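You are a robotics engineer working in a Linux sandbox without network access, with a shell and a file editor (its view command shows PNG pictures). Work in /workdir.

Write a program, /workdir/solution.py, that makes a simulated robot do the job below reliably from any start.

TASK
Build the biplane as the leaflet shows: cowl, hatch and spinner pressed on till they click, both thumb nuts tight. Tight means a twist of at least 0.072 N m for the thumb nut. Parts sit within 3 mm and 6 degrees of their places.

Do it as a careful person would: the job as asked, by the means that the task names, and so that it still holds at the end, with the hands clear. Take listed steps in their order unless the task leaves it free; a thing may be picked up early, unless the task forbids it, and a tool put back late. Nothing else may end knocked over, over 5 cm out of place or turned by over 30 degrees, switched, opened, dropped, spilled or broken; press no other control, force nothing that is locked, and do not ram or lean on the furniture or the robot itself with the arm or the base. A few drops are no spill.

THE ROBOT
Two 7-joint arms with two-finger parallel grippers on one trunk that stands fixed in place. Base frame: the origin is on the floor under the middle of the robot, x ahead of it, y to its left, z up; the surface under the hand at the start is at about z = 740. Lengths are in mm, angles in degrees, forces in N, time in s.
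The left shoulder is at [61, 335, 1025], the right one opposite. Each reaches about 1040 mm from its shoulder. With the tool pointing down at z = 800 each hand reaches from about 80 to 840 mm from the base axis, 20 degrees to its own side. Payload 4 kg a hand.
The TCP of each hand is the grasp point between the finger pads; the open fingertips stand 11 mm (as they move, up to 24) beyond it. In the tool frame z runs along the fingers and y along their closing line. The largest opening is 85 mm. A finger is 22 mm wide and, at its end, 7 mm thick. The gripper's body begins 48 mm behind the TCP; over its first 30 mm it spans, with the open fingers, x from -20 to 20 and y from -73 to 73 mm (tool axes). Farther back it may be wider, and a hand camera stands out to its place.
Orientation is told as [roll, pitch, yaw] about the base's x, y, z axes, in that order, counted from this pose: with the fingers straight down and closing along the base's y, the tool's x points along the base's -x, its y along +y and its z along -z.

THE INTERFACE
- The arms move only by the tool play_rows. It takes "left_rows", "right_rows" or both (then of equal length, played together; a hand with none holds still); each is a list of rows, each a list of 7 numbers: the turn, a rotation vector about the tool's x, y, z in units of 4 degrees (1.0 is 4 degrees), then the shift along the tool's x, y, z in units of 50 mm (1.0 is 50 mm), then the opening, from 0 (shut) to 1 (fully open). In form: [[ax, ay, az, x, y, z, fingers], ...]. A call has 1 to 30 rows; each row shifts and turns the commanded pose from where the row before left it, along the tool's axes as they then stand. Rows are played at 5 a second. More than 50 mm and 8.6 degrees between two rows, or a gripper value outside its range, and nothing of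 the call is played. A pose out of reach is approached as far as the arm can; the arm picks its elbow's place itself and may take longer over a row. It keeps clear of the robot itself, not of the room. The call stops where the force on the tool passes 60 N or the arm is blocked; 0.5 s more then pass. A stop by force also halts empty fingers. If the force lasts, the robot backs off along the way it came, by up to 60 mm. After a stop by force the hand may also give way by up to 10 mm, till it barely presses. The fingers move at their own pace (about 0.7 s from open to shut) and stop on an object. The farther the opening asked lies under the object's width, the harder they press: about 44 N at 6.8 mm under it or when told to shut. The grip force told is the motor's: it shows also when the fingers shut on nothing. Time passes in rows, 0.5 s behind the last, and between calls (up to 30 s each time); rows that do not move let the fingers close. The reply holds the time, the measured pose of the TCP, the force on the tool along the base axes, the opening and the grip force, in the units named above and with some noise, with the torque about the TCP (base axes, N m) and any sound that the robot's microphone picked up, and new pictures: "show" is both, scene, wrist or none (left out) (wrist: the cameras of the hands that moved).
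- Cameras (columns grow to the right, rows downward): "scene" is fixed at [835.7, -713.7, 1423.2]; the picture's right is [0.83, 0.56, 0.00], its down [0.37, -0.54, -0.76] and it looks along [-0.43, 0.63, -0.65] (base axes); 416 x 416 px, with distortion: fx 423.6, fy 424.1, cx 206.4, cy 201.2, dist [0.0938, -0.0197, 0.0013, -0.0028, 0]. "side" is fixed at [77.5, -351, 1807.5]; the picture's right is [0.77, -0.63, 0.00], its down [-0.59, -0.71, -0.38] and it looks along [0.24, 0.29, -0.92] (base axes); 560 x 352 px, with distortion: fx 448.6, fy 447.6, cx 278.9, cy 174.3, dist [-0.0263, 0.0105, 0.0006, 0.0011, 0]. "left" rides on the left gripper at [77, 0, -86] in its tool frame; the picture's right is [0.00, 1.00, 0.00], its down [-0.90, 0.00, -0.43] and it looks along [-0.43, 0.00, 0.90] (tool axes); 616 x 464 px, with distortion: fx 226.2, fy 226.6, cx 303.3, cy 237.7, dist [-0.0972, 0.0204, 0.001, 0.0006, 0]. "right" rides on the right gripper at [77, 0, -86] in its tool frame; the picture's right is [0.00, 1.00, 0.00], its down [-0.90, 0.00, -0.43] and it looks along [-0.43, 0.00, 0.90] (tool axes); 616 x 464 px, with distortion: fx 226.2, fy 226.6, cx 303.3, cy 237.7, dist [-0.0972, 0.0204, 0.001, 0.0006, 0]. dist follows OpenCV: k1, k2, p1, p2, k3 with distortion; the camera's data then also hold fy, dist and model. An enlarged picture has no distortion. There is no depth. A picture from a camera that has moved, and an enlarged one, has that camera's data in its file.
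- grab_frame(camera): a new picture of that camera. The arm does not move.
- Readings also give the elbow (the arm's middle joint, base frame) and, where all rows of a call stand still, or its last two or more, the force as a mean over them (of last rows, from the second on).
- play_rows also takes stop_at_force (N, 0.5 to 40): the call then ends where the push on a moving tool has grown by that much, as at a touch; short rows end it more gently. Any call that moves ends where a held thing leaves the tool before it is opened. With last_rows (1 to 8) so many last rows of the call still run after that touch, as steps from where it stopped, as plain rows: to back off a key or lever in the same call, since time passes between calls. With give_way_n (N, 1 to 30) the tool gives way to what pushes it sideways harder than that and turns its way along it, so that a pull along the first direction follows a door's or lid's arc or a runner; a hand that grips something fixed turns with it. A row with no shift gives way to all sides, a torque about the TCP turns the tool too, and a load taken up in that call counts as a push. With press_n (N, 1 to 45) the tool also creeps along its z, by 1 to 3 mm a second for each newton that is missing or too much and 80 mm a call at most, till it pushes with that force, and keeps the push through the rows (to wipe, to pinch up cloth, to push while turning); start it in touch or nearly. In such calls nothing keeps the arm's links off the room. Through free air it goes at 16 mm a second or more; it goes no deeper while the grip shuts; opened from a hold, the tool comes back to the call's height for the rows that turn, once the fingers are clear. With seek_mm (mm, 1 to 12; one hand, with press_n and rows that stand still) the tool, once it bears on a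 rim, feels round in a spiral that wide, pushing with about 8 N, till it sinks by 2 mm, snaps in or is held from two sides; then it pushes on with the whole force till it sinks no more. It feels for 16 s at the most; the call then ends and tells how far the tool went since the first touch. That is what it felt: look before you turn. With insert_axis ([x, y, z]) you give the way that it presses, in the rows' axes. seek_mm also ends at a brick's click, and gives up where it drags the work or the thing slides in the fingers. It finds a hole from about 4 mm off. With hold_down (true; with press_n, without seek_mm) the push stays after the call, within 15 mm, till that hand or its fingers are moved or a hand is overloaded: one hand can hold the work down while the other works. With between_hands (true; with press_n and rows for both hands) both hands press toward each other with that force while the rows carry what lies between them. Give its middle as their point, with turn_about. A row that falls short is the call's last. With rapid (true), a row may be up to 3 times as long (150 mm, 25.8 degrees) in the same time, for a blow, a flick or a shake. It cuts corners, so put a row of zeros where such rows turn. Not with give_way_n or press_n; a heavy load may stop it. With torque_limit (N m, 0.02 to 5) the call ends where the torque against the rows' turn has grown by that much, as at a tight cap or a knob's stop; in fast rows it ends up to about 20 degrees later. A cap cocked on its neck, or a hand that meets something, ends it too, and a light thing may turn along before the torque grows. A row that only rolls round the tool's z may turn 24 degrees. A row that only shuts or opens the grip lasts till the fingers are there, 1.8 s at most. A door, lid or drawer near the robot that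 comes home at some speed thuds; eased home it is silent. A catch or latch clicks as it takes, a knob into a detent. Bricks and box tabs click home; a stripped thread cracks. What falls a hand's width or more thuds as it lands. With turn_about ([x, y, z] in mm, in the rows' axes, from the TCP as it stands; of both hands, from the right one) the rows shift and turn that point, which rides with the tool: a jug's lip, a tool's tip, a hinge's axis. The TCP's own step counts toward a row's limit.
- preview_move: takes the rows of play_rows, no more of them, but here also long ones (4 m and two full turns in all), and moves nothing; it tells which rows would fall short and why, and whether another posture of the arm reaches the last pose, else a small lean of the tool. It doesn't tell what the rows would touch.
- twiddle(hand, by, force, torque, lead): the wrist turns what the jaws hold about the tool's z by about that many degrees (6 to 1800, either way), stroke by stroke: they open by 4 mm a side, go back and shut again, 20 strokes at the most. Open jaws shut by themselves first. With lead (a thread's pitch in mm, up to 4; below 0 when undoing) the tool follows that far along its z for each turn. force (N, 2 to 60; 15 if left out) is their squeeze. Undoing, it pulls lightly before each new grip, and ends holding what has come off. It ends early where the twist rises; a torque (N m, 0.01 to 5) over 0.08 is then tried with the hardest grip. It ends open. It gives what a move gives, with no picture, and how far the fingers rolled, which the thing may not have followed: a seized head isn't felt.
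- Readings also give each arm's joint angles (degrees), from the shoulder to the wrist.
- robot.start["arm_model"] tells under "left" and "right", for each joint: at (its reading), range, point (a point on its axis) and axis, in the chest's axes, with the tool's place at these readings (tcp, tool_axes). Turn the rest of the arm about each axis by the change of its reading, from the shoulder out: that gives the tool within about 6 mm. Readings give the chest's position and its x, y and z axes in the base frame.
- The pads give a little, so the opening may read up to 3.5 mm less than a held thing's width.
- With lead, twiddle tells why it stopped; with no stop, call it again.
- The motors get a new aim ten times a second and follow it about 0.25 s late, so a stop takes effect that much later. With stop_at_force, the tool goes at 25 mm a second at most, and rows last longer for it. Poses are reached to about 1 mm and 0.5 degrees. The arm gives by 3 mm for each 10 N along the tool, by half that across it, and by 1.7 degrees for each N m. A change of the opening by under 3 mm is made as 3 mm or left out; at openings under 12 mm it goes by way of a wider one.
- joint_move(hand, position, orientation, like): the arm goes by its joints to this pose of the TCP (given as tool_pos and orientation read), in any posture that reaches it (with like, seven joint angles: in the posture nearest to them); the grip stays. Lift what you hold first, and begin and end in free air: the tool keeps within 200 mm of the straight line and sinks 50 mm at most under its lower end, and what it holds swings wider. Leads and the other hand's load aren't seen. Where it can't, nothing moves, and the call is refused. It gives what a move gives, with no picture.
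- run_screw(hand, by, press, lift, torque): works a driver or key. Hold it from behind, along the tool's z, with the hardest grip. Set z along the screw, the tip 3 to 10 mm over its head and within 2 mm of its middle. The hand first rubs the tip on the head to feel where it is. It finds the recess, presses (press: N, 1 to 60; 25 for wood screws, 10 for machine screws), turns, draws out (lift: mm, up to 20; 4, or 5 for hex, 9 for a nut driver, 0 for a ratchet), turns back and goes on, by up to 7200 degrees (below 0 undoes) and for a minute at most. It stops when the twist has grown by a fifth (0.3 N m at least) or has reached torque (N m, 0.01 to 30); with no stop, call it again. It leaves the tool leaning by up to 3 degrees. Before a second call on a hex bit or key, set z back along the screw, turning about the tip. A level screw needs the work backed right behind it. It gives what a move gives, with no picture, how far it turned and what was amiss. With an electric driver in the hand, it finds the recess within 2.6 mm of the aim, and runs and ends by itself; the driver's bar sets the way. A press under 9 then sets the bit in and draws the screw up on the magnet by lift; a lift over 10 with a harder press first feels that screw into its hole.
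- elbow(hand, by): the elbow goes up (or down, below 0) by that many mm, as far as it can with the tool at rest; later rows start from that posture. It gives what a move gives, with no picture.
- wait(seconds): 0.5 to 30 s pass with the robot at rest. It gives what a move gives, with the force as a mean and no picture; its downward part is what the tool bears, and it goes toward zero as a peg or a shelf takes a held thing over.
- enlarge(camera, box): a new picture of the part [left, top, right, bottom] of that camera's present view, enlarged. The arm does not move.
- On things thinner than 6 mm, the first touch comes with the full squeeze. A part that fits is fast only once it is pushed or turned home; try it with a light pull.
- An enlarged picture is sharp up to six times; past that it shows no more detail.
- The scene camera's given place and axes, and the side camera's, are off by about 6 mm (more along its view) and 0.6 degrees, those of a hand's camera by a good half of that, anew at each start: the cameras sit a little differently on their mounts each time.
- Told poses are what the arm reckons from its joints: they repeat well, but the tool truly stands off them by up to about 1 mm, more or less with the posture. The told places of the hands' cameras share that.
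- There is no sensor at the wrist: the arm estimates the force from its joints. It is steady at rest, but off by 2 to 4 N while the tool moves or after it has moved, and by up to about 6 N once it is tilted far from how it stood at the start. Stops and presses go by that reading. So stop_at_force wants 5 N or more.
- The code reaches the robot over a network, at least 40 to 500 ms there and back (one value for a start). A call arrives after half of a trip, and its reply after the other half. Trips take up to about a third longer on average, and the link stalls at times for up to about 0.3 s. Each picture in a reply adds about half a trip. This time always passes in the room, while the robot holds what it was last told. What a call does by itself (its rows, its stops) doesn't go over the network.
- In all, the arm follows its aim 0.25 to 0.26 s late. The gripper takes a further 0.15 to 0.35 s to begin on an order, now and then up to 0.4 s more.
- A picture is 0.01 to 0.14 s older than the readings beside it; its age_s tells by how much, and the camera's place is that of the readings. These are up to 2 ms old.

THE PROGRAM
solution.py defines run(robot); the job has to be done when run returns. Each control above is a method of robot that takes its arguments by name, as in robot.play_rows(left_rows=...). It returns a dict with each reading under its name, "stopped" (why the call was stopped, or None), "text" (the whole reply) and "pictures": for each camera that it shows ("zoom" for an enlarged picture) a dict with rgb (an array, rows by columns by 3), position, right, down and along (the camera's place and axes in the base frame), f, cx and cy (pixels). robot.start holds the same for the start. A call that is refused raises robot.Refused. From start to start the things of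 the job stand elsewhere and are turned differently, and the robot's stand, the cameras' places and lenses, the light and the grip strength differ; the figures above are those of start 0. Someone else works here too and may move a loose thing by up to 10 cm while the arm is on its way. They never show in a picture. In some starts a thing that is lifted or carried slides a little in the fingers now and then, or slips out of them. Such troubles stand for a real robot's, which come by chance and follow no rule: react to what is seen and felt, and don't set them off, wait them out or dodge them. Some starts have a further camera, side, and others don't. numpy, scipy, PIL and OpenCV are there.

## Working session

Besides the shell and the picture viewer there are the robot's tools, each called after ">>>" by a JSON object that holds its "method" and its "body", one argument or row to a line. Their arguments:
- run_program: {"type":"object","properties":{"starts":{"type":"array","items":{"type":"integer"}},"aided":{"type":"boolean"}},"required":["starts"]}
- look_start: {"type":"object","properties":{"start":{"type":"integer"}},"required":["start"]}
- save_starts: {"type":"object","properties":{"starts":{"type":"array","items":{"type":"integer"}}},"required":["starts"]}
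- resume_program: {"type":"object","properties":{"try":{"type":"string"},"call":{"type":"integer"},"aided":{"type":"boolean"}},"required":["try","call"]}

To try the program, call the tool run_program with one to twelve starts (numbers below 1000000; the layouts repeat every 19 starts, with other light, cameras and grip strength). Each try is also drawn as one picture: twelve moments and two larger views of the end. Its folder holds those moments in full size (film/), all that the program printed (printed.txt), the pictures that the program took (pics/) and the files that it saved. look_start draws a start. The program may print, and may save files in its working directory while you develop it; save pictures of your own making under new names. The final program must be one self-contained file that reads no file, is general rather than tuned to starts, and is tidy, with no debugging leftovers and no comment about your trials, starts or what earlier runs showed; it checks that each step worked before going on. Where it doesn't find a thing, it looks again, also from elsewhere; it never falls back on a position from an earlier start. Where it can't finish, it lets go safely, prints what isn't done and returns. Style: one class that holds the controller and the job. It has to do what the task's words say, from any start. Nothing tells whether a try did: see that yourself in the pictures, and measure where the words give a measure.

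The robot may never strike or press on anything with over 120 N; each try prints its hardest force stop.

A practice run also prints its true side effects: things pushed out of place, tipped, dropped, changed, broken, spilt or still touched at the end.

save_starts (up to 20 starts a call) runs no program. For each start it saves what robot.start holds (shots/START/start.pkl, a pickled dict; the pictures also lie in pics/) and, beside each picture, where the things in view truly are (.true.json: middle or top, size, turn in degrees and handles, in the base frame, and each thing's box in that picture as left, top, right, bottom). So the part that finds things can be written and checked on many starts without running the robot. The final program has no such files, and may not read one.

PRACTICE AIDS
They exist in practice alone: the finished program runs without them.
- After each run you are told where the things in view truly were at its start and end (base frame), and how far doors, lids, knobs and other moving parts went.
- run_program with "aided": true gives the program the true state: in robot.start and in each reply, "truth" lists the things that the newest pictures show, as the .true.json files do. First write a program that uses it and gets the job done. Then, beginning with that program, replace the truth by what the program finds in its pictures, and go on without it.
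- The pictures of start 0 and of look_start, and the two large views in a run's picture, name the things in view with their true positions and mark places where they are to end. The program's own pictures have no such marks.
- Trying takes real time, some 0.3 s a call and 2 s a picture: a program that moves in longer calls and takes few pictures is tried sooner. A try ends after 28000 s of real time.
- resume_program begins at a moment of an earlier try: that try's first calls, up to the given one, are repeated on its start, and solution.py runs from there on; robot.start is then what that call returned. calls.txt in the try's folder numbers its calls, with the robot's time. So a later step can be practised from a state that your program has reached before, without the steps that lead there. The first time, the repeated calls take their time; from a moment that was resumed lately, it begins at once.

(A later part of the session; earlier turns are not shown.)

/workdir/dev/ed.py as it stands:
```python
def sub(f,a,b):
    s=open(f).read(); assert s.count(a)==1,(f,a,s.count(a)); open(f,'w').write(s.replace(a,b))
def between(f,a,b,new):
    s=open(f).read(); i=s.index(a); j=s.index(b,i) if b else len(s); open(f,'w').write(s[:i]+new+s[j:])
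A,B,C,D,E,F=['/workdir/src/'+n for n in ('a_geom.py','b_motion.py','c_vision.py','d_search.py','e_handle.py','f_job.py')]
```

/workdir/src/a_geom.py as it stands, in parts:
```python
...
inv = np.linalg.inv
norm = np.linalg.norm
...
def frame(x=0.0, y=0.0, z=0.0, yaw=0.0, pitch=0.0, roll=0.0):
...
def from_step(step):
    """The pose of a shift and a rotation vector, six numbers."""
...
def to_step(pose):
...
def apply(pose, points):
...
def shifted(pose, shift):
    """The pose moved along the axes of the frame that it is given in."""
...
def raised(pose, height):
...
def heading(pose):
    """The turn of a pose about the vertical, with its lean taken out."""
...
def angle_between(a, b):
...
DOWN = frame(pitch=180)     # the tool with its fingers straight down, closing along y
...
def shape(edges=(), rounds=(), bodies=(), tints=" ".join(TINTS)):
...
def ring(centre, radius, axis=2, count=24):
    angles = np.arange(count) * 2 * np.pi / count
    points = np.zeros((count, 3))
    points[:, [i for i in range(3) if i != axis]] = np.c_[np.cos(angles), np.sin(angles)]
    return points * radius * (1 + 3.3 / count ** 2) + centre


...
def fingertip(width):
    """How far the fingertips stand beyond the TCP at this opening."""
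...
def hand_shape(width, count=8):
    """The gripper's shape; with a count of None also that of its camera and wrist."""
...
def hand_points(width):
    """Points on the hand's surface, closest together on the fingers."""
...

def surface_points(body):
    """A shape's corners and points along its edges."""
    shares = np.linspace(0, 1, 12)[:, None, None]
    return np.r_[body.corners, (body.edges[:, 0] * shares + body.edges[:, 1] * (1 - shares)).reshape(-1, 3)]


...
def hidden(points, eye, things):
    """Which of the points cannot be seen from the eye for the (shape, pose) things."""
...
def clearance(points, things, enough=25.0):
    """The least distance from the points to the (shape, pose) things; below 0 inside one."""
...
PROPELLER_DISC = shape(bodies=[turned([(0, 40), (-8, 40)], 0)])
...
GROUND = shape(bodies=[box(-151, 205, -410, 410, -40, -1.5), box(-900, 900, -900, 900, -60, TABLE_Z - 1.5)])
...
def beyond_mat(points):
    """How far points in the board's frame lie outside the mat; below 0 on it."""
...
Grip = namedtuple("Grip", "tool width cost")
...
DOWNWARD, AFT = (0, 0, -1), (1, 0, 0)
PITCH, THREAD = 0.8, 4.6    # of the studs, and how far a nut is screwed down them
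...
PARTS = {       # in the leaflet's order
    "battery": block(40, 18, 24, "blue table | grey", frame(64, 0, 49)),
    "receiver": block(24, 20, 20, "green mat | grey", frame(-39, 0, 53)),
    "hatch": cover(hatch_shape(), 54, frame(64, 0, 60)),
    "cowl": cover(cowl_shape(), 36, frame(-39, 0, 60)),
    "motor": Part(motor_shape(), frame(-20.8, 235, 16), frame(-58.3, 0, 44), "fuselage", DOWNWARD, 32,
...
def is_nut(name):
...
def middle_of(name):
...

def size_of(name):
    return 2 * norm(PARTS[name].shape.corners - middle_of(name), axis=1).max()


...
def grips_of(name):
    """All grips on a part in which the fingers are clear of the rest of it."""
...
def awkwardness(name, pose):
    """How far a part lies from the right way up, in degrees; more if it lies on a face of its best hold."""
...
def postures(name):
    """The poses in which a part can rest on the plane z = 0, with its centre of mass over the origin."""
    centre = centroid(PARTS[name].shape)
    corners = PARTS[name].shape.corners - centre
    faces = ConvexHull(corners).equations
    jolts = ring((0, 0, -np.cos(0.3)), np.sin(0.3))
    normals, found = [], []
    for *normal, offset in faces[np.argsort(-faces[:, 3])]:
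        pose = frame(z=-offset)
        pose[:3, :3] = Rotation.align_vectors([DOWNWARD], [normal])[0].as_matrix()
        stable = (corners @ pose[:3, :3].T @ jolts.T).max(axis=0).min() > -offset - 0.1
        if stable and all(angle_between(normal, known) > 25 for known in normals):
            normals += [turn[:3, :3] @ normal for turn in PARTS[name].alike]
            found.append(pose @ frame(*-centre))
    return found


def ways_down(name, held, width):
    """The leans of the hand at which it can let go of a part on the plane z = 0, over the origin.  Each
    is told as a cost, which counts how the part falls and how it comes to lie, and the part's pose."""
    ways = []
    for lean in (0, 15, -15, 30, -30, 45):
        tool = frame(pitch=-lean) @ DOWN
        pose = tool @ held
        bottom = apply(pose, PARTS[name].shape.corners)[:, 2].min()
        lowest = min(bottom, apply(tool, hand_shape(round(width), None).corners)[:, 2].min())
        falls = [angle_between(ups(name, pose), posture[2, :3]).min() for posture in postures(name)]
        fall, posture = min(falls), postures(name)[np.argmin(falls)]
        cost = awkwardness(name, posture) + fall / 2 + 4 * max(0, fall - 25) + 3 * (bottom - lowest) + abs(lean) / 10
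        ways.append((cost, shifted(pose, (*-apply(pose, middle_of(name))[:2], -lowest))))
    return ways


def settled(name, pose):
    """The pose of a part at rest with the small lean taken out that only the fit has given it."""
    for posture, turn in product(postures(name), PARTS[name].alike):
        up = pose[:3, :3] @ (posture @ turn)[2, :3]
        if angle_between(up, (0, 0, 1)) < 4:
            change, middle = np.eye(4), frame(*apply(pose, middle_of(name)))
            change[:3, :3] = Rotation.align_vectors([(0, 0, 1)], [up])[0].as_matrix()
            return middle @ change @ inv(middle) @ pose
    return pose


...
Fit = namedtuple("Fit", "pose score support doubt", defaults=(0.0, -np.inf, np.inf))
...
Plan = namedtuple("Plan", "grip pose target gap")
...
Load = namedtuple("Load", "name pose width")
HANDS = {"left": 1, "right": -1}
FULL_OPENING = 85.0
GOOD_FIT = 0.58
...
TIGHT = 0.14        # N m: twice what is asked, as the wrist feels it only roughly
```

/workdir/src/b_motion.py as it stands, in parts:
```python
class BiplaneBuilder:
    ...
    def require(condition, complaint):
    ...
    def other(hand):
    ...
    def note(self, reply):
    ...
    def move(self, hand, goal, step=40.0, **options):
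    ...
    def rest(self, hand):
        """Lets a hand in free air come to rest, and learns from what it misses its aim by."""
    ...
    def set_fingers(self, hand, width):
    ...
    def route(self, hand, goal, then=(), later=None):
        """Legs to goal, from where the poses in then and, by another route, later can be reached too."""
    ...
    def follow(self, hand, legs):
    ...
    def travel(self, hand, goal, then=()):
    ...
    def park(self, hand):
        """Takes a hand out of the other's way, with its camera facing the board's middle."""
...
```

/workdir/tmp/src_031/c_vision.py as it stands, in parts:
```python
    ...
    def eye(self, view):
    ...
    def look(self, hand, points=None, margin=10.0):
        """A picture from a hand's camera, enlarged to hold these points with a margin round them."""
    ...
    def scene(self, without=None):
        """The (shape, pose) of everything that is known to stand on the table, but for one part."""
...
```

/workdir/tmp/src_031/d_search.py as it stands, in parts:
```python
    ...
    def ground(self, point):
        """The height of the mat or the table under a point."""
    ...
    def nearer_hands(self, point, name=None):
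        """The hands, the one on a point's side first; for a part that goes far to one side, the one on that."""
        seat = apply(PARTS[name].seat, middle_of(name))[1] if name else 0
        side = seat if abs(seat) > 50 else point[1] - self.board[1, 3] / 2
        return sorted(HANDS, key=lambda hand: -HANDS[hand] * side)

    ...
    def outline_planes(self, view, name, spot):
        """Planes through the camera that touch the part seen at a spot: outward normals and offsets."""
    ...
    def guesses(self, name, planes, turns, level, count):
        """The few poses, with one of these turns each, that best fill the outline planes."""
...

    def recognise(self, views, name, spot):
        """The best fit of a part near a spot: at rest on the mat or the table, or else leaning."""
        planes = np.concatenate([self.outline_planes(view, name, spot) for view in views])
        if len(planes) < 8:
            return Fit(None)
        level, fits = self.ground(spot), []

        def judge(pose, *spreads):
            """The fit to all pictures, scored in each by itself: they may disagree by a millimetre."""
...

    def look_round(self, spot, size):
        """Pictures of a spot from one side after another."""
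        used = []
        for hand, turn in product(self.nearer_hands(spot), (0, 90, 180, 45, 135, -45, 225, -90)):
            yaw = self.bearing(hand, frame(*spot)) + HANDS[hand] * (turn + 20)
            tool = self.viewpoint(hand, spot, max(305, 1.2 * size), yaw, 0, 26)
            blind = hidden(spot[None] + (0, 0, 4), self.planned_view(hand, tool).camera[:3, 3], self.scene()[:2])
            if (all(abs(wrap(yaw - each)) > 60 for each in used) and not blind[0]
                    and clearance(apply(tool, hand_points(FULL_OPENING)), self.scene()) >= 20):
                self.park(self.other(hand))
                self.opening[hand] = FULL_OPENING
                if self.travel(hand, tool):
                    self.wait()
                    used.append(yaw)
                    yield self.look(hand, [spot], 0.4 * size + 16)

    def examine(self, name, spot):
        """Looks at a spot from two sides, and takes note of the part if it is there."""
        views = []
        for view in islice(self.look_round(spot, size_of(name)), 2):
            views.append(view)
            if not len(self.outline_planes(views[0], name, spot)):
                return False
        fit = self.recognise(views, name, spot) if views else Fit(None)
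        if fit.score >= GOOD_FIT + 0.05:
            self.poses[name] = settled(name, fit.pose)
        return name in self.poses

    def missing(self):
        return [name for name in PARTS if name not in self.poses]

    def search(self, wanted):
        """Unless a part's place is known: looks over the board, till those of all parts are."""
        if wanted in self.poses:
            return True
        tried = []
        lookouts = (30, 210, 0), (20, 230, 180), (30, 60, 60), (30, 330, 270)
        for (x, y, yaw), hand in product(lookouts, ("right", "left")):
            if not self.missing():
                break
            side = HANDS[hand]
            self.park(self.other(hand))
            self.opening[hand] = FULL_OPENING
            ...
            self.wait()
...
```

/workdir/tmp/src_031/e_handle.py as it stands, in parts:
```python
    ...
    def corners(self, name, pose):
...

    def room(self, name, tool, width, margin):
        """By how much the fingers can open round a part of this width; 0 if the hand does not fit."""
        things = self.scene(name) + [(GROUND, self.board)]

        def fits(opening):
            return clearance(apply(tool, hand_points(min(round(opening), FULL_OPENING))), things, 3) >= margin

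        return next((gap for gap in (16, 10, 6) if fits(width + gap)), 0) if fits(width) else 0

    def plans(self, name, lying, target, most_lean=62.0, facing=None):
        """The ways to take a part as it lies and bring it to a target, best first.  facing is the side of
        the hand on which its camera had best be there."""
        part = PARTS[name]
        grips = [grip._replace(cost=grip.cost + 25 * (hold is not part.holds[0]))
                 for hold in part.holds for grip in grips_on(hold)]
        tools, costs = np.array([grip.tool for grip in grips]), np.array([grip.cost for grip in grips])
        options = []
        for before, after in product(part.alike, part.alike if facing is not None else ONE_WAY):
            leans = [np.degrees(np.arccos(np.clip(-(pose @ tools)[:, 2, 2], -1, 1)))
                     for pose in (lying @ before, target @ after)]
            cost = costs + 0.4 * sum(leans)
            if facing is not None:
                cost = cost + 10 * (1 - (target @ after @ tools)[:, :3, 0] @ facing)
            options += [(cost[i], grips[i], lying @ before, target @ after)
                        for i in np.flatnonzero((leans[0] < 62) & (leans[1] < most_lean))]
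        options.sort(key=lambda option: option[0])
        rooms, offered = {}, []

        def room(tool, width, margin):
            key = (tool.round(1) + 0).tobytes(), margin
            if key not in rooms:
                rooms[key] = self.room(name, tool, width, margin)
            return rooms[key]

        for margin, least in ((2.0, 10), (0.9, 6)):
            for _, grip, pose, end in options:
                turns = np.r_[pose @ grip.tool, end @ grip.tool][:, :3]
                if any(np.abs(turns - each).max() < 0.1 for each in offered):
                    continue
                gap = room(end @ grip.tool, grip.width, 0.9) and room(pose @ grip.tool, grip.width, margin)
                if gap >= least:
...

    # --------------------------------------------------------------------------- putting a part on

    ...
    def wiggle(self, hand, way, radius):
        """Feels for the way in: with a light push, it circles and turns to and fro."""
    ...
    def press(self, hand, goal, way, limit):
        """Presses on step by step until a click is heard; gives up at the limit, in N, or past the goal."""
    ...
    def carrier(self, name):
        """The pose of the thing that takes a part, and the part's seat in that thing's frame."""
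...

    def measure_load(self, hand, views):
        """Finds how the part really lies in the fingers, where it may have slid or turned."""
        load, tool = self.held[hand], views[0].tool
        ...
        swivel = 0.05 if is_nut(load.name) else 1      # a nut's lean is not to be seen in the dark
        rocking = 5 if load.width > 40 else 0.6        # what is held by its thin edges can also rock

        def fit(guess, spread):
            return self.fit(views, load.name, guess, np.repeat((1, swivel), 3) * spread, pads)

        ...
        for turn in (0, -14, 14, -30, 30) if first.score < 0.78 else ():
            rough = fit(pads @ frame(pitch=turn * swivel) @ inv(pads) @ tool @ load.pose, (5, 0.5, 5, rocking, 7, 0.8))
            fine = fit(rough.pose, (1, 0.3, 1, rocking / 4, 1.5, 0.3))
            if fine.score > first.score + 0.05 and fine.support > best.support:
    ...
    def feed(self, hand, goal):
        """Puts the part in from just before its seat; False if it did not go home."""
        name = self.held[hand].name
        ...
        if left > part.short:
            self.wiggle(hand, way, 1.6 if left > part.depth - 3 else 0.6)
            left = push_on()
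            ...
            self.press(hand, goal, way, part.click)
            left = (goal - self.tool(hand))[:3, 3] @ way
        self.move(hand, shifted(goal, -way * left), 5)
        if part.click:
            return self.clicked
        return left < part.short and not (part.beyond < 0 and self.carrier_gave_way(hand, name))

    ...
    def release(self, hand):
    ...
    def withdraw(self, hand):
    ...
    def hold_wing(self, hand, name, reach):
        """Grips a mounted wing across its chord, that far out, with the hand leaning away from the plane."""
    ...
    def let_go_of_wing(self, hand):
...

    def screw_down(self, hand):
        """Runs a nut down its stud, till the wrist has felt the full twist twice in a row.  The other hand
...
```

View /tmp/m.jpg

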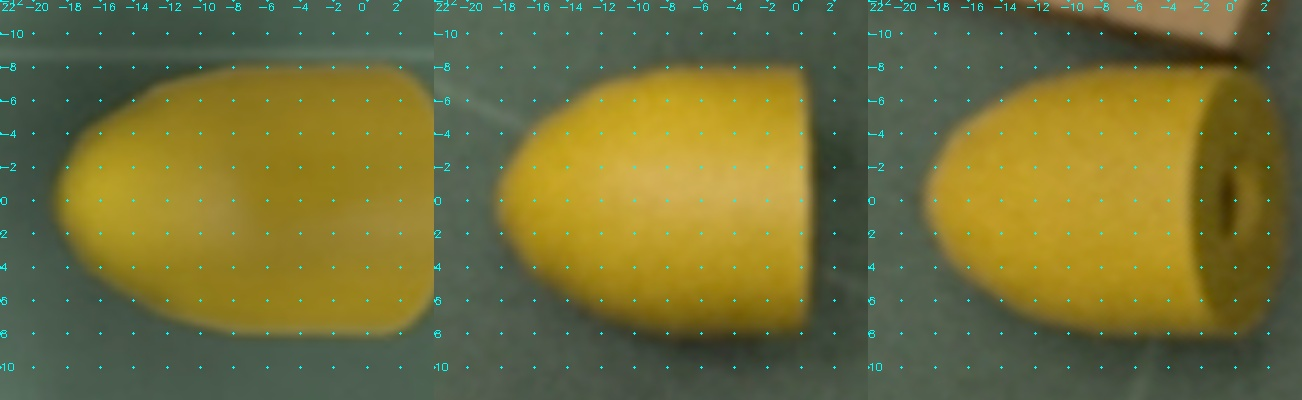

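```bash
cd /workdir; cat > /tmp/ed3.py <<'E'
exec(open('dev/ed.py').read())
sub(A,'angles = np.arange(count) * 2 * np.pi / count','angles = (np.arange(count) + 0.5) * 2 * np.pi / count')
sub(A,'''    for *normal, offset in faces[np.argsort(-faces[:, 3])]:''','''    for *normal, offset in sorted(faces, key=lambda face: -face[3] - 8 * np.abs(face[:3]).max()):''')
sub(A,'''    """The pose of a part at rest with the small lean taken out that only the fit has given it."""
''','''    """The pose of a part at rest with the small lean taken out that only the fit has given it, and for
    a round one with its hold level."""
    if len(PARTS[name].alike) > 2:
        spins = (from_step(to_step(PARTS[name].alike[1]) * share) for share in np.linspace(-0.5, 0.5, 31))
        pose = min((pose @ spin for spin in spins), key=lambda each: awkwardness(name, each))
''')
sub(A,'''def size_of(name):''','''def middle_at(name, pose):
    return apply(pose, middle_of(name))


def size_of(name):''')
sub(A,'''(*-apply(pose, middle_of(name))[:2], -lowest)''','''(*-middle_at(name, pose)[:2], -lowest)''')

between(D,'    def recognise(self','    def look_round','''    def on_stand(self, name, spot):
        """The poses that a part may have at a spot if its stand is there.  The propeller can turn on it."""
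        stand = PARTS[name].stand
        if stand is None or norm(spot - middle_at(name, self.board @ stand)) > 25:
            return []
        return [self.board @ stand @ frame(roll=roll) for roll in (range(-45, 46, 9) if name == "propeller" else [0])]

    def recognise(self, views, name, spot):
        """The best fit of a part near a spot: on its stand, at rest on the mat or the table, or else leaning."""
        def judge(pose, *spreads):
            """The fit to all pictures, scored in each by itself: they may disagree by a millimetre."""
            middle = frame(*middle_at(name, pose))
            for spread in spreads:
                pose = self.fit(views, name, pose, spread, middle).pose
            apart = [self.fit([view], name, pose, (0.6, 0.6, 0.3, 0.3, 0.3, 0.6), middle) for view in views]
            return Fit(pose, np.mean([fit.score for fit in apart]), np.mean([fit.support for fit in apart]))

        def best():
            return max(fits, key=lambda fit: fit.support, default=Fit(None))

        fits = [judge(pose, (6, 6, 1, 2, 1, 4), (2, 2, 1, 2, 1, 2)) for pose in self.on_stand(name, spot)]
        planes = np.concatenate([self.outline_planes(view, name, spot) for view in views])
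        if len(planes) < 8:
            return best()
        level = self.ground(spot)
        for posture in postures(name):
            turns = np.array([(frame(yaw=yaw) @ posture)[:3, :3] for yaw in range(0, 360, 6)])
            for guess in self.guesses(name, planes, turns, level, 4):
                guess[2, 3] = self.ground(middle_at(name, guess)) + posture[2, 3]
                fits.append(judge(guess, (2.5, 2.5, 0.5, 0.6, 0.6, 6)))
        turns = Rotation.random(12000, 0).as_matrix()
        for some, count in ((turns[turns[:, 2, 2] > 0.7], 10), (turns[:5000], 20)):
            for guess in self.guesses(name, planes, some, level, count) if best().score < 0.75 else ():
                fit = judge(guess, (3, 3, 3, 8, 8, 8), (1.5, 1.5, 1.5, 4, 4, 4))
                if min(corner[2] - self.ground(corner) for corner in self.corners(name, fit.pose)) > -2.5:
                    fits.append(fit._replace(score=fit.score - 0.05, support=fit.support * 0.8))
        return best()

''')
sub(D,'''            if not len(self.outline_planes(views[0], name, spot)):''','''            if not (len(self.outline_planes(views[0], name, spot)) or self.on_stand(name, spot)):''')
sub(D,'''    def missing(self):''','''    def lose(self, name):
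        self.lost[name] = middle_at(name, self.poses.pop(name))

    def missing(self):''')
sub(D,'''        """Unless a part's place is known: looks over the board, till those of all parts are."""
        if wanted in self.poses:
            return True
''','''        """Unless a part's place is known: looks where it was, and over the board, till those of all parts are."""
        for name in self.missing():
            if name in self.lost:
                self.examine(name, self.lost.pop(name))
        if wanted in self.poses:
            return True
''')
s=open(D).read().replace('apply(PARTS[name].seat, middle_of(name))','middle_at(name, PARTS[name].seat)'); open(D,'w').write(s)

between(E,'    def room(self','    # --------------------------------------------------------------------------- putting a part on','''    def room(self, name, tool, width, margin):
        """By how much the fingers can open round a part of this width; 0 if the hand does not fit."""
        things = self.scene(name) + [(GROUND, self.board)]
        if name == "spinner":
            things.append((PROPELLER_DISC, self.plane @ PARTS["propeller"].seat))

        def fits(opening):
            return clearance(apply(tool, hand_points(min(round(opening), FULL_OPENING))), things, 3) >= margin

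        return next((gap for gap in (16, 10, 6) if fits(width + gap)), 0) if fits(width) else 0

    def plans(self, name, lying, seat=None, beside=None):
        """The ways to take a part as it lies and to bring it to its seat, best first, one from each side.
        Either may be None: that end is then in the air, where there may be another hand's grip beside it."""
        part, grips = PARTS[name], grips_of(name)
        tools, costs = np.array([grip.tool for grip in grips]), np.array([grip.cost for grip in grips])
        facing = (part.holds[0].pose @ DOWN)[:3, 0]     # the side on which the hand's camera had best be
        if is_nut(name) and lying is not None:          # so that the other camera sees it between the fingers
            facing = (0, HANDS[self.nearer_hands(lying[:3, 3])[0]], 0)
        options = []
        for pose, target in product(*([None] if each is None else [each @ turn for turn in part.alike]
                                      for each in (lying, seat))):
            cost = costs.copy()
            for end, most in ((pose, 62), (target, 1 if is_nut(name) else 31 if part.click else 62)):
                if end is not None:
                    lean = angle_between((end @ tools)[:, :3, 2], DOWNWARD)
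                    cost += np.where(lean < most, 0.4 * lean, np.inf)
            if target is not None:
                cost += 10 * (1 - (target @ tools)[:, :3, 0] @ seat[:3, :3] @ facing)
            if beside is not None:
                cost += 0.5 * angle_between(tools[:, :3, 2], beside.tool[:3, 2])
            options += [(cost[i], grips[i], pose, target) for i in np.flatnonzero(cost < np.inf)]
        options.sort(key=lambda option: option[0])
        rooms, offered = {}, []

        def room(end, grip, margin):
            if end is None:
                return 16
            key = ((end @ grip.tool).round(1) + 0).tobytes(), margin
            if key not in rooms:
                rooms[key] = self.room(name, end @ grip.tool, grip.width, margin)
            return rooms[key]

        for margin, least in ((2.0, 10), (0.9, 6)):
            for _, grip, pose, target in options:
                turns = np.concatenate([(end @ grip.tool)[:3, :3] for end in (pose, target) if end is not None])
                if any(np.abs(turns - each).max() < 0.1 for each in offered):
                    continue
                gap = room(target, grip, 0.9) and room(pose, grip, margin)
                if gap >= least and (beside is None or hands_apart(grip, beside)):
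                    offered.append(turns)
                    yield Plan(grip, pose, target, gap)

    def choose(self, name, plans, hands=None):
        """The first plan that an arm can follow, with that hand and its route; None if there is none."""
        hands = hands or self.nearer_hands(self.poses[name][:3, 3], name)
        while batch := list(islice(plans, 8)):
            for hand, plan in product(hands, batch):
                self.park(self.other(hand))
                grasp = plan.pose @ plan.grip.tool
                later = None if plan.target is None else plan.target @ plan.grip.tool
                legs = self.route(hand, grasp @ frame(z=-45), [grasp], later)
                if legs:
                    return hand, plan, legs
        return None

    def close_on(self, hand, name, pose, grip):
        """Goes in from just behind a part and grips it."""
        grasp = pose @ grip.tool
        self.move(hand, grasp @ frame(z=-35))
        if not self.move(hand, grasp, 4, stop_at_force=8):
            for each in [each for each in self.poses if each not in self.mounted and PARTS[each].stand is None]:
                self.lose(each)
            raise RuntimeError(f"the fingers met something on their way to the {name}")
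        self.set_fingers(hand, 0)
        self.require(max(1.5, grip.width - 4) < self.width(hand) < grip.width + 4, f"the fingers missed the {name}")
        x, _, z = (inv(self.tool(hand)) @ grasp)[:3, 3]
        self.held[hand] = Load(name, frame(x, 0, z) @ inv(grip.tool), self.width(hand))

    def grasp(self, hand, name, plan, legs):
        """Grips a part by a plan, after a last look at it from close by."""
        self.opening[hand] = min(plan.grip.width + plan.gap, FULL_OPENING)
        self.require(self.follow(hand, legs), "the arm did not get to the part")
        self.rest(hand)
        view, middle = self.look(hand, self.corners(name, plan.pose)), frame(*middle_at(name, plan.pose))
        fit = self.fit([view], name, plan.pose, (2.5, 2.5, 0.3, 0.2, 0.2, 3), middle)
        if fit.score < 0.75:
            leaning = self.fit([view], name, plan.pose, (2.5, 2.5, 0.8, 4, 4, 4), middle)
            fit = leaning if leaning.score > fit.score + 0.12 else fit
        self.lose(name)
        self.require(fit.score >= GOOD_FIT, f"the {name} is not where it was")
        self.close_on(hand, name, fit.pose, plan.grip)
        del self.lost[name]

    def way_out(self, hand):
        """The shift that takes a gripped part off its peg or seat, or from under what hangs over it."""
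        name, held, width = self.held[hand]
        part, pose = PARTS[name], self.aim[hand] @ held
        places = [self.plane @ part.seat] + ([self.board @ part.stand] if part.way == AFT else [])
        if any(norm((pose - place)[:3, 3]) < part.depth + 3 for place in places):
            return self.plane[:3, :3] @ part.way * -max(18, part.depth + 4)
        points = np.r_[apply(pose, surface_points(part.shape)), apply(self.aim[hand], hand_points(round(width)))]
        others = np.concatenate([apply(place, surface_points(body)) for body, place in self.scene()])

        def covered(shift):
            return any(hidden(others, (0, 0, -1e6), [(part.shape, shifted(pose, shift + play))]).any()
                       for play in ring((0, 0, 0), 2, count=6))

        def free(shift):
            return min(clearance(points + shift * (share, share, 1), self.scene(), 10) for share in (0.3, 0.6, 1))

        for distance in (15, 30, 45, 70) if covered(np.zeros(3)) else ():
            shifts = [shift for shift in ring((0, 0, 3), distance, count=12) if not covered(shift) and free(shift) > 0]
            if shifts:
                return max(shifts, key=free)
        return np.zeros(3)

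    def pick(self, hand, name, plan, legs):
        self.grasp(hand, name, plan, legs)
        start, shift = self.aim[hand], self.way_out(hand)
        for goal in (raised(start, shift[2]), shifted(start, shift), raised(shifted(start, shift), 24)):
            if not np.allclose(goal, self.aim[hand]):
                self.move(hand, goal, 3.5)

    # ------------------------------------------------------------------ bettering how a part lies

    def finished_plane(self):
        """The (shape, pose) of the parts as they will sit on the plane."""
        return [(part.shape, self.plane @ part.seat) for part in PARTS.values()]

    def free_spots(self, hand):
        """Three places on the mat, handy for this hand, with much room round them now and later."""
        things, home = self.scene() + self.finished_plane(), (430, HANDS[hand] * 150, self.board[2, 3])
        spots = [apply(self.board, (x, y, 0)) for x in range(-100, 161, 20) for y in range(-340, 341, 20)]
        spots.sort(key=lambda spot: 0.1 * norm(spot - home)
                   - clearance([spot + (0, 0, z) for z in (5, 30, 116)], things, 80))
        chosen = []
        for spot in spots:
            if len(chosen) < 3 and all(norm(spot - each) > 70 for each in chosen):
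                chosen.append(spot)
        return chosen

    def resting_places(self, hand):
        """The poses in which a hand's load can be laid down, best first.  A wing goes back on its rests."""
        name, held, width = self.held[hand]
        part, places = PARTS[name], []
        if name.endswith(("wing", "tailplane")) and angle_between(inv(held)[2, :3], DOWNWARD) < 50:
            places.append((-1, self.board @ part.stand))
        for (rank, spot), (cost, pose) in product(enumerate(self.free_spots(hand)), ways_down(name, held, width)):
            places += [(cost + 8 * rank + abs(spin) / 30, frame(*spot, heading(self.aim[hand] @ DOWN) + spin) @ pose)
                       for spin in range(-150, 181, 30)]
        for cost, place in sorted(places, key=lambda entry: entry[0]):
            if self.room(name, place @ inv(held), width, 0) and (
                    cost < 0 or clearance(apply(place, surface_points(part.shape)), self.scene()) > 8):
                yield place

    def lay_down(self, hand):
        """Lowers what the hand holds onto a free place, or else where it is, and lets go."""
        name, held, _ = self.held[hand]
        self.park(self.other(hand))
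        for place in islice(self.resting_places(hand), 80):
            goal = place @ inv(held)
            legs = self.route(hand, raised(goal, 25), [goal])
            if legs:
                self.require(self.follow(hand, legs), "the arm did not get to a free place")
                break
        else:
            goal = raised(self.aim[hand], self.board[2, 3] - self.aim[hand][2, 3])
        self.rest(hand)
        self.push(hand, raised(goal, -4))
        self.release(hand)
        self.lose(name)
        self.withdraw(hand)

    def shift(self, name):
        """Lays a part down in a better posture or on a better place; False if no hand can get at it."""
        def cost(plan):
            down = min(cost for cost, _ in ways_down(name, inv(plan.grip.tool), plan.grip.width))
            return down + plan.grip.cost / 2 - plan.gap

        choice = self.choose(name, iter(sorted(self.plans(name, self.poses[name]), key=cost)))
        if choice:
            hand, plan, legs = choice
            self.pick(hand, name, plan, legs)
            self.lay_down(hand)
        return choice is not None

    def sweeps(self, name):
        """The ways to push a part into the open with the shut fingers, best first: the tool's pose behind
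        it, and the push."""
        points, middle = (apply(self.poses[name], each) for each in (surface_points(PARTS[name].shape), middle_of(name)))
        things, fingers = self.scene(name) + [(GROUND, self.board)], hand_points(0)
        level, top, sweeps = self.ground(middle), points[:, 2].max(), []
        for yaw in range(0, 360, 20):
            way = frame(yaw=yaw)[:3, 0]
            if min(clearance(points + way * far, things) for far in range(8, 41, 8)) < -0.5:
                continue
            merit = clearance(points + way * 40, self.scene(name), 40) - max(beyond_mat(
                apply(inv(self.board), middle + way * 40)), -30)
            for turn, lean in product(range(0, 360, 90), (0, 30, -30)):
                tool = frame(yaw=yaw + turn, pitch=-lean) @ DOWN
                cloud = apply(tool, fingers)
                tips = cloud[cloud[:, 2] < cloud[:, 2].min() + 3]
                for height in np.arange(level + 1, max(top - 2, level + 1.1), 4):
                    place = np.r_[middle[:2] - tips.mean(axis=0)[:2], height - tips[:, 2].min()]
                    low = (cloud + place)[cloud[:, 2] + place[2] < top + 2]
                    place -= way * ((low @ way).max() - (points @ way).min() + 3)
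                    if all(clearance(cloud + place + way * far, things, 3) > 1.5 for far in range(0, 46, 9)):
                        sweeps.append((merit - abs(lean) / 3 - (height - level), shifted(tool, place), way * 45))
                        break
        return [sweep[1:] for sweep in sorted(sweeps, key=lambda sweep: -sweep[0])]

    def nudge(self, name):
        """Pushes a part that no grip fits round into the open; False if that cannot be done either."""
        for hand, (start, push) in product(self.nearer_hands(self.poses[name][:3, 3]), self.sweeps(name)[:40]):
            self.park(self.other(hand))
            self.opening[hand] = 0.0
            if self.travel(hand, start @ frame(z=-35), [start, shifted(start, push)]):
                self.poses[name] = shifted(self.poses[name], push)
                self.lose(name)
                if self.move(hand, start, 4, stop_at_force=8):
                    self.move(hand, shifted(start, push), 3, stop_at_force=8)
                self.withdraw(hand)
                return True
        return False

    def meetings(self, giver, plan):
        """The poses in the air in which a hand can hold out its load for the other to take it by a plan."""
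        name, held, _ = self.held[giver]
        first, last = inv(held), plan.grip.tool
        turn = np.eye(4)
        turn[:3, :3] = Rotation.align_vectors([(0, -HANDS[giver], 0), DOWNWARD], [
            (first - last)[:3, 2], (first + last)[:3, 2] - first[:3, 0] / 20], [100, 1])[0].as_matrix()
        for pitch, y in product((0, 40, -40, 90, -90), (-170, 170, 0)):
            place = frame(440, self.board[1, 3] + y, self.board[2, 3] + 120 + size_of(name) / 2, pitch=pitch)
            pose = place @ turn @ frame(*-middle_of(name))
            points = [apply(pose @ tool, hand_points(FULL_OPENING)) for tool in (first, last)]
            if clearance(np.concatenate([*points, apply(pose, surface_points(PARTS[name].shape))]), self.scene()) > 20:
                yield pose

    def hand_over(self, giver, plan):
        """Passes a part to the other hand, which takes it by a plan's grip."""
        taker, (name, held, width) = self.other(giver), self.held[giver]
        for pose in self.meetings(giver, plan):
            grasp = pose @ plan.grip.tool
            legs = self.route(taker, grasp @ frame(z=-130), [grasp], plan.target @ plan.grip.tool)
            if legs and self.travel(giver, pose @ inv(held), [pose @ inv(held) @ frame(z=-130)]):
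                break
        else:
            raise RuntimeError(f"the hands cannot meet to turn the {name} over")
        self.opening[taker] = plan.grip.width + 16
        self.require(self.follow(taker, legs + [(grasp @ frame(z=-55), None)]), "the hands did not meet")
        self.rest(taker)
        pose = self.tool(giver) @ held
        self.measure_load(giver, [self.look(hand, self.corners(name, pose)) for hand in (giver, taker)], True)
        held = self.held[giver].pose
        self.require(hands_apart(plan.grip, Grip(inv(held), width, 0), 0), f"the {name} lies askew in the fingers")
        self.close_on(taker, name, self.tool(giver) @ held, plan.grip)
        del self.held[giver]
        self.set_fingers(giver, width + 12)
        self.withdraw(giver)
        self.move(giver, self.aim[giver] @ frame(z=-85))
        self.park(giver)

    def turn_over(self, name):
        """Takes up a flat part that lies the wrong way up with one hand, and takes it over with the other.
        Gives that hand and its plan; None if it cannot be done."""
        givers = self.nearer_hands(self.poses[name][:3, 3], name)[::-1]
        for plan in islice(self.plans(name, None, self.plane @ PARTS[name].seat), 4):
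            choice = self.choose(name, self.plans(name, self.poses[name], beside=plan.grip), givers)
            if choice:
                self.pick(choice[0], name, *choice[1:])
                self.hand_over(choice[0], plan)
                return self.other(choice[0]), plan
        return None

''')
sub(A,'''def surface_points(body):''','''def hands_apart(one, other, margin=2.5):
    """Whether two hands with these grips on one part can both open."""
    points = apply(one.tool, hand_points(round(one.width) + 10))
    return all(clearance(points, [(hand_shape(round(other.width) + gap, None), other.tool)], 3) >= margin
               for gap in (0, 16))


def surface_points(body):''')
sub(E,'''    def measure_load(self, hand, views):
        """Finds how the part really lies in the fingers, where it may have slid or turned."""''','''    def measure_load(self, hand, views, unsure=False):
        """Finds how the part really lies in the fingers, where it may have slid or turned."""''')
sub(E,'''        rocking = 5 if load.width > 40 else 0.6        # what is held by its thin edges can also rock
''','''        rocking = 5 if unsure or load.width > 40 else 0.6      # what is held by its thin edges can also rock
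''')
sub(E,'''(5, 0.5, 5, rocking, 7, 0.8))
            fine = fit(rough.pose, (1, 0.3, 1, rocking / 4, 1.5, 0.3))''','''(5, 0.5, 5, rocking, 7, skew))
            fine = fit(rough.pose, (1, 0.3, 1, rocking / 4, 1.5, skew / 3))''')
sub(E,'''
        def fit(guess, spread):''','''        skew = 4 if unsure else 0.8

        def fit(guess, spread):''')
sub(E,'''        """Puts the part in from just before its seat; False if it did not go home."""''','''        """Puts the part in from just before its seat; False if it did not go in."""''')
sub(E,'''            self.wiggle(hand, way, 1.6 if left > part.depth - 3 else 0.6)''','''            self.wiggle(hand, way, 1.6 if left > part.depth - 3 else 1.3 if part.click else 0.6)''')
sub(E,'''            left = (goal - self.tool(hand))[:3, 3] @ way
        self.move(hand, shifted(goal, -way * left), 5)
        if part.click:
            return self.clicked
        return left''','''            left = min(left, (goal - self.tool(hand))[:3, 3] @ way)
        self.move(hand, shifted(goal, -way * left), 5)
        return self.clicked or left''')
between(E,'    def screw_down(self',None,'''    def press_home(self, name):
        """Presses with the shut fingers on a part that sits on the plane but has not clicked."""
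        part = PARTS[name]
        way = self.plane[:3, :3] @ part.way
        button = np.array(part.way) * (part.shape.corners @ part.way).min() + ((-11, 0, -8) if part.way == AFT else 0)
        for hand, yaw in product(self.nearer_hands(self.plane[:3, 3]), (0, 180)):
            goal = self.plane @ part.seat @ frame(*button, yaw) @ DOWN @ frame(z=-fingertip(0))
            self.park(self.other(hand))
            self.opening[hand] = 0.0
            if self.travel(hand, shifted(goal, -way * 15), [goal]):
                self.rest(hand)
                self.push(hand, goal)
                self.press(hand, goal, way, part.click if part.way == AFT else 45)
                self.move(hand, shifted(goal, -way * 15), 3)
                return hand
        raise RuntimeError(f"no hand can press on the {name}")

    def screw_down(self, hand):
        """Runs a nut down its stud, till the wrist has felt the full twist twice in a row.  The other hand
        keeps the plane from turning along."""
        helper, start = self.other(hand), self.aim[hand]
        load = self.held[hand]
        self.hold_wing(helper, "upper wing", 136)
        del self.held[hand]
        self.poses[load.name] = start @ load.pose
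        stood, offset = self.carrier(load.name)
        thread = np.clip((self.poses[load.name] - stood @ offset)[2, 3] + 0.5, 0, THREAD)
        turned, stops = 0.0, 0
        for _ in range(14):
            self.note(self.robot.twiddle(hand=hand, by=90 if stops else 450, force=15, torque=TIGHT, lead=PITCH))
            self.aim[hand], self.opening[hand] = self.tool(hand), load.width + 9
            turned += float(self.reading.get("fingers rolled") or 0)
            sunk = min(turned / 360 * PITCH, thread)
            self.poses[load.name] = raised(start @ load.pose, -sunk)
            stopped = self.reading["stopped"] or ""
            stops = stops + 1 if "torque" in stopped else 0
            if stops == 2 or "nothing" in stopped:
                break
            spin = heading(self.tool(hand) @ DOWN) - heading(start @ DOWN)
            self.move(hand, start @ frame(z=sunk, yaw=-spin), 2)
        self.let_go_of_wing(helper)
        self.require(stops == 2, f"the {load.name} does not get tight")
''')
import re
for f in (E,F):
    s=open(f).read()
    s=re.sub(r'apply\((pose|offset|seat|error), middle_of\(name\)\)',r'middle_at(name, \1)',s); open(f,'w').write(s)
E
python3 /tmp/ed3.py; grep -n "middle_of" src/*.py | cut -c1-160
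```

```text
src/a_geom.py:509:def middle_of(name):
src/a_geom.py:515:    return apply(pose, middle_of(name))
src/a_geom.py:519:    return 2 * norm(PARTS[name].shape.corners - middle_of(name), axis=1).max()
src/a_geom.py:594:            change, middle = np.eye(4), frame(*apply(pose, middle_of(name)))
src/e_handle.py:197:        points, middle = (apply(self.poses[name], each) for each in (surface_points(PARTS[name].shape), middle_of(name)))
src/e_handle.py:242:            pose = place @ turn @ frame(*-middle_of(name))
src/f_job.py:78:        off = norm(middle_at(name, error) - middle_of(name))
```

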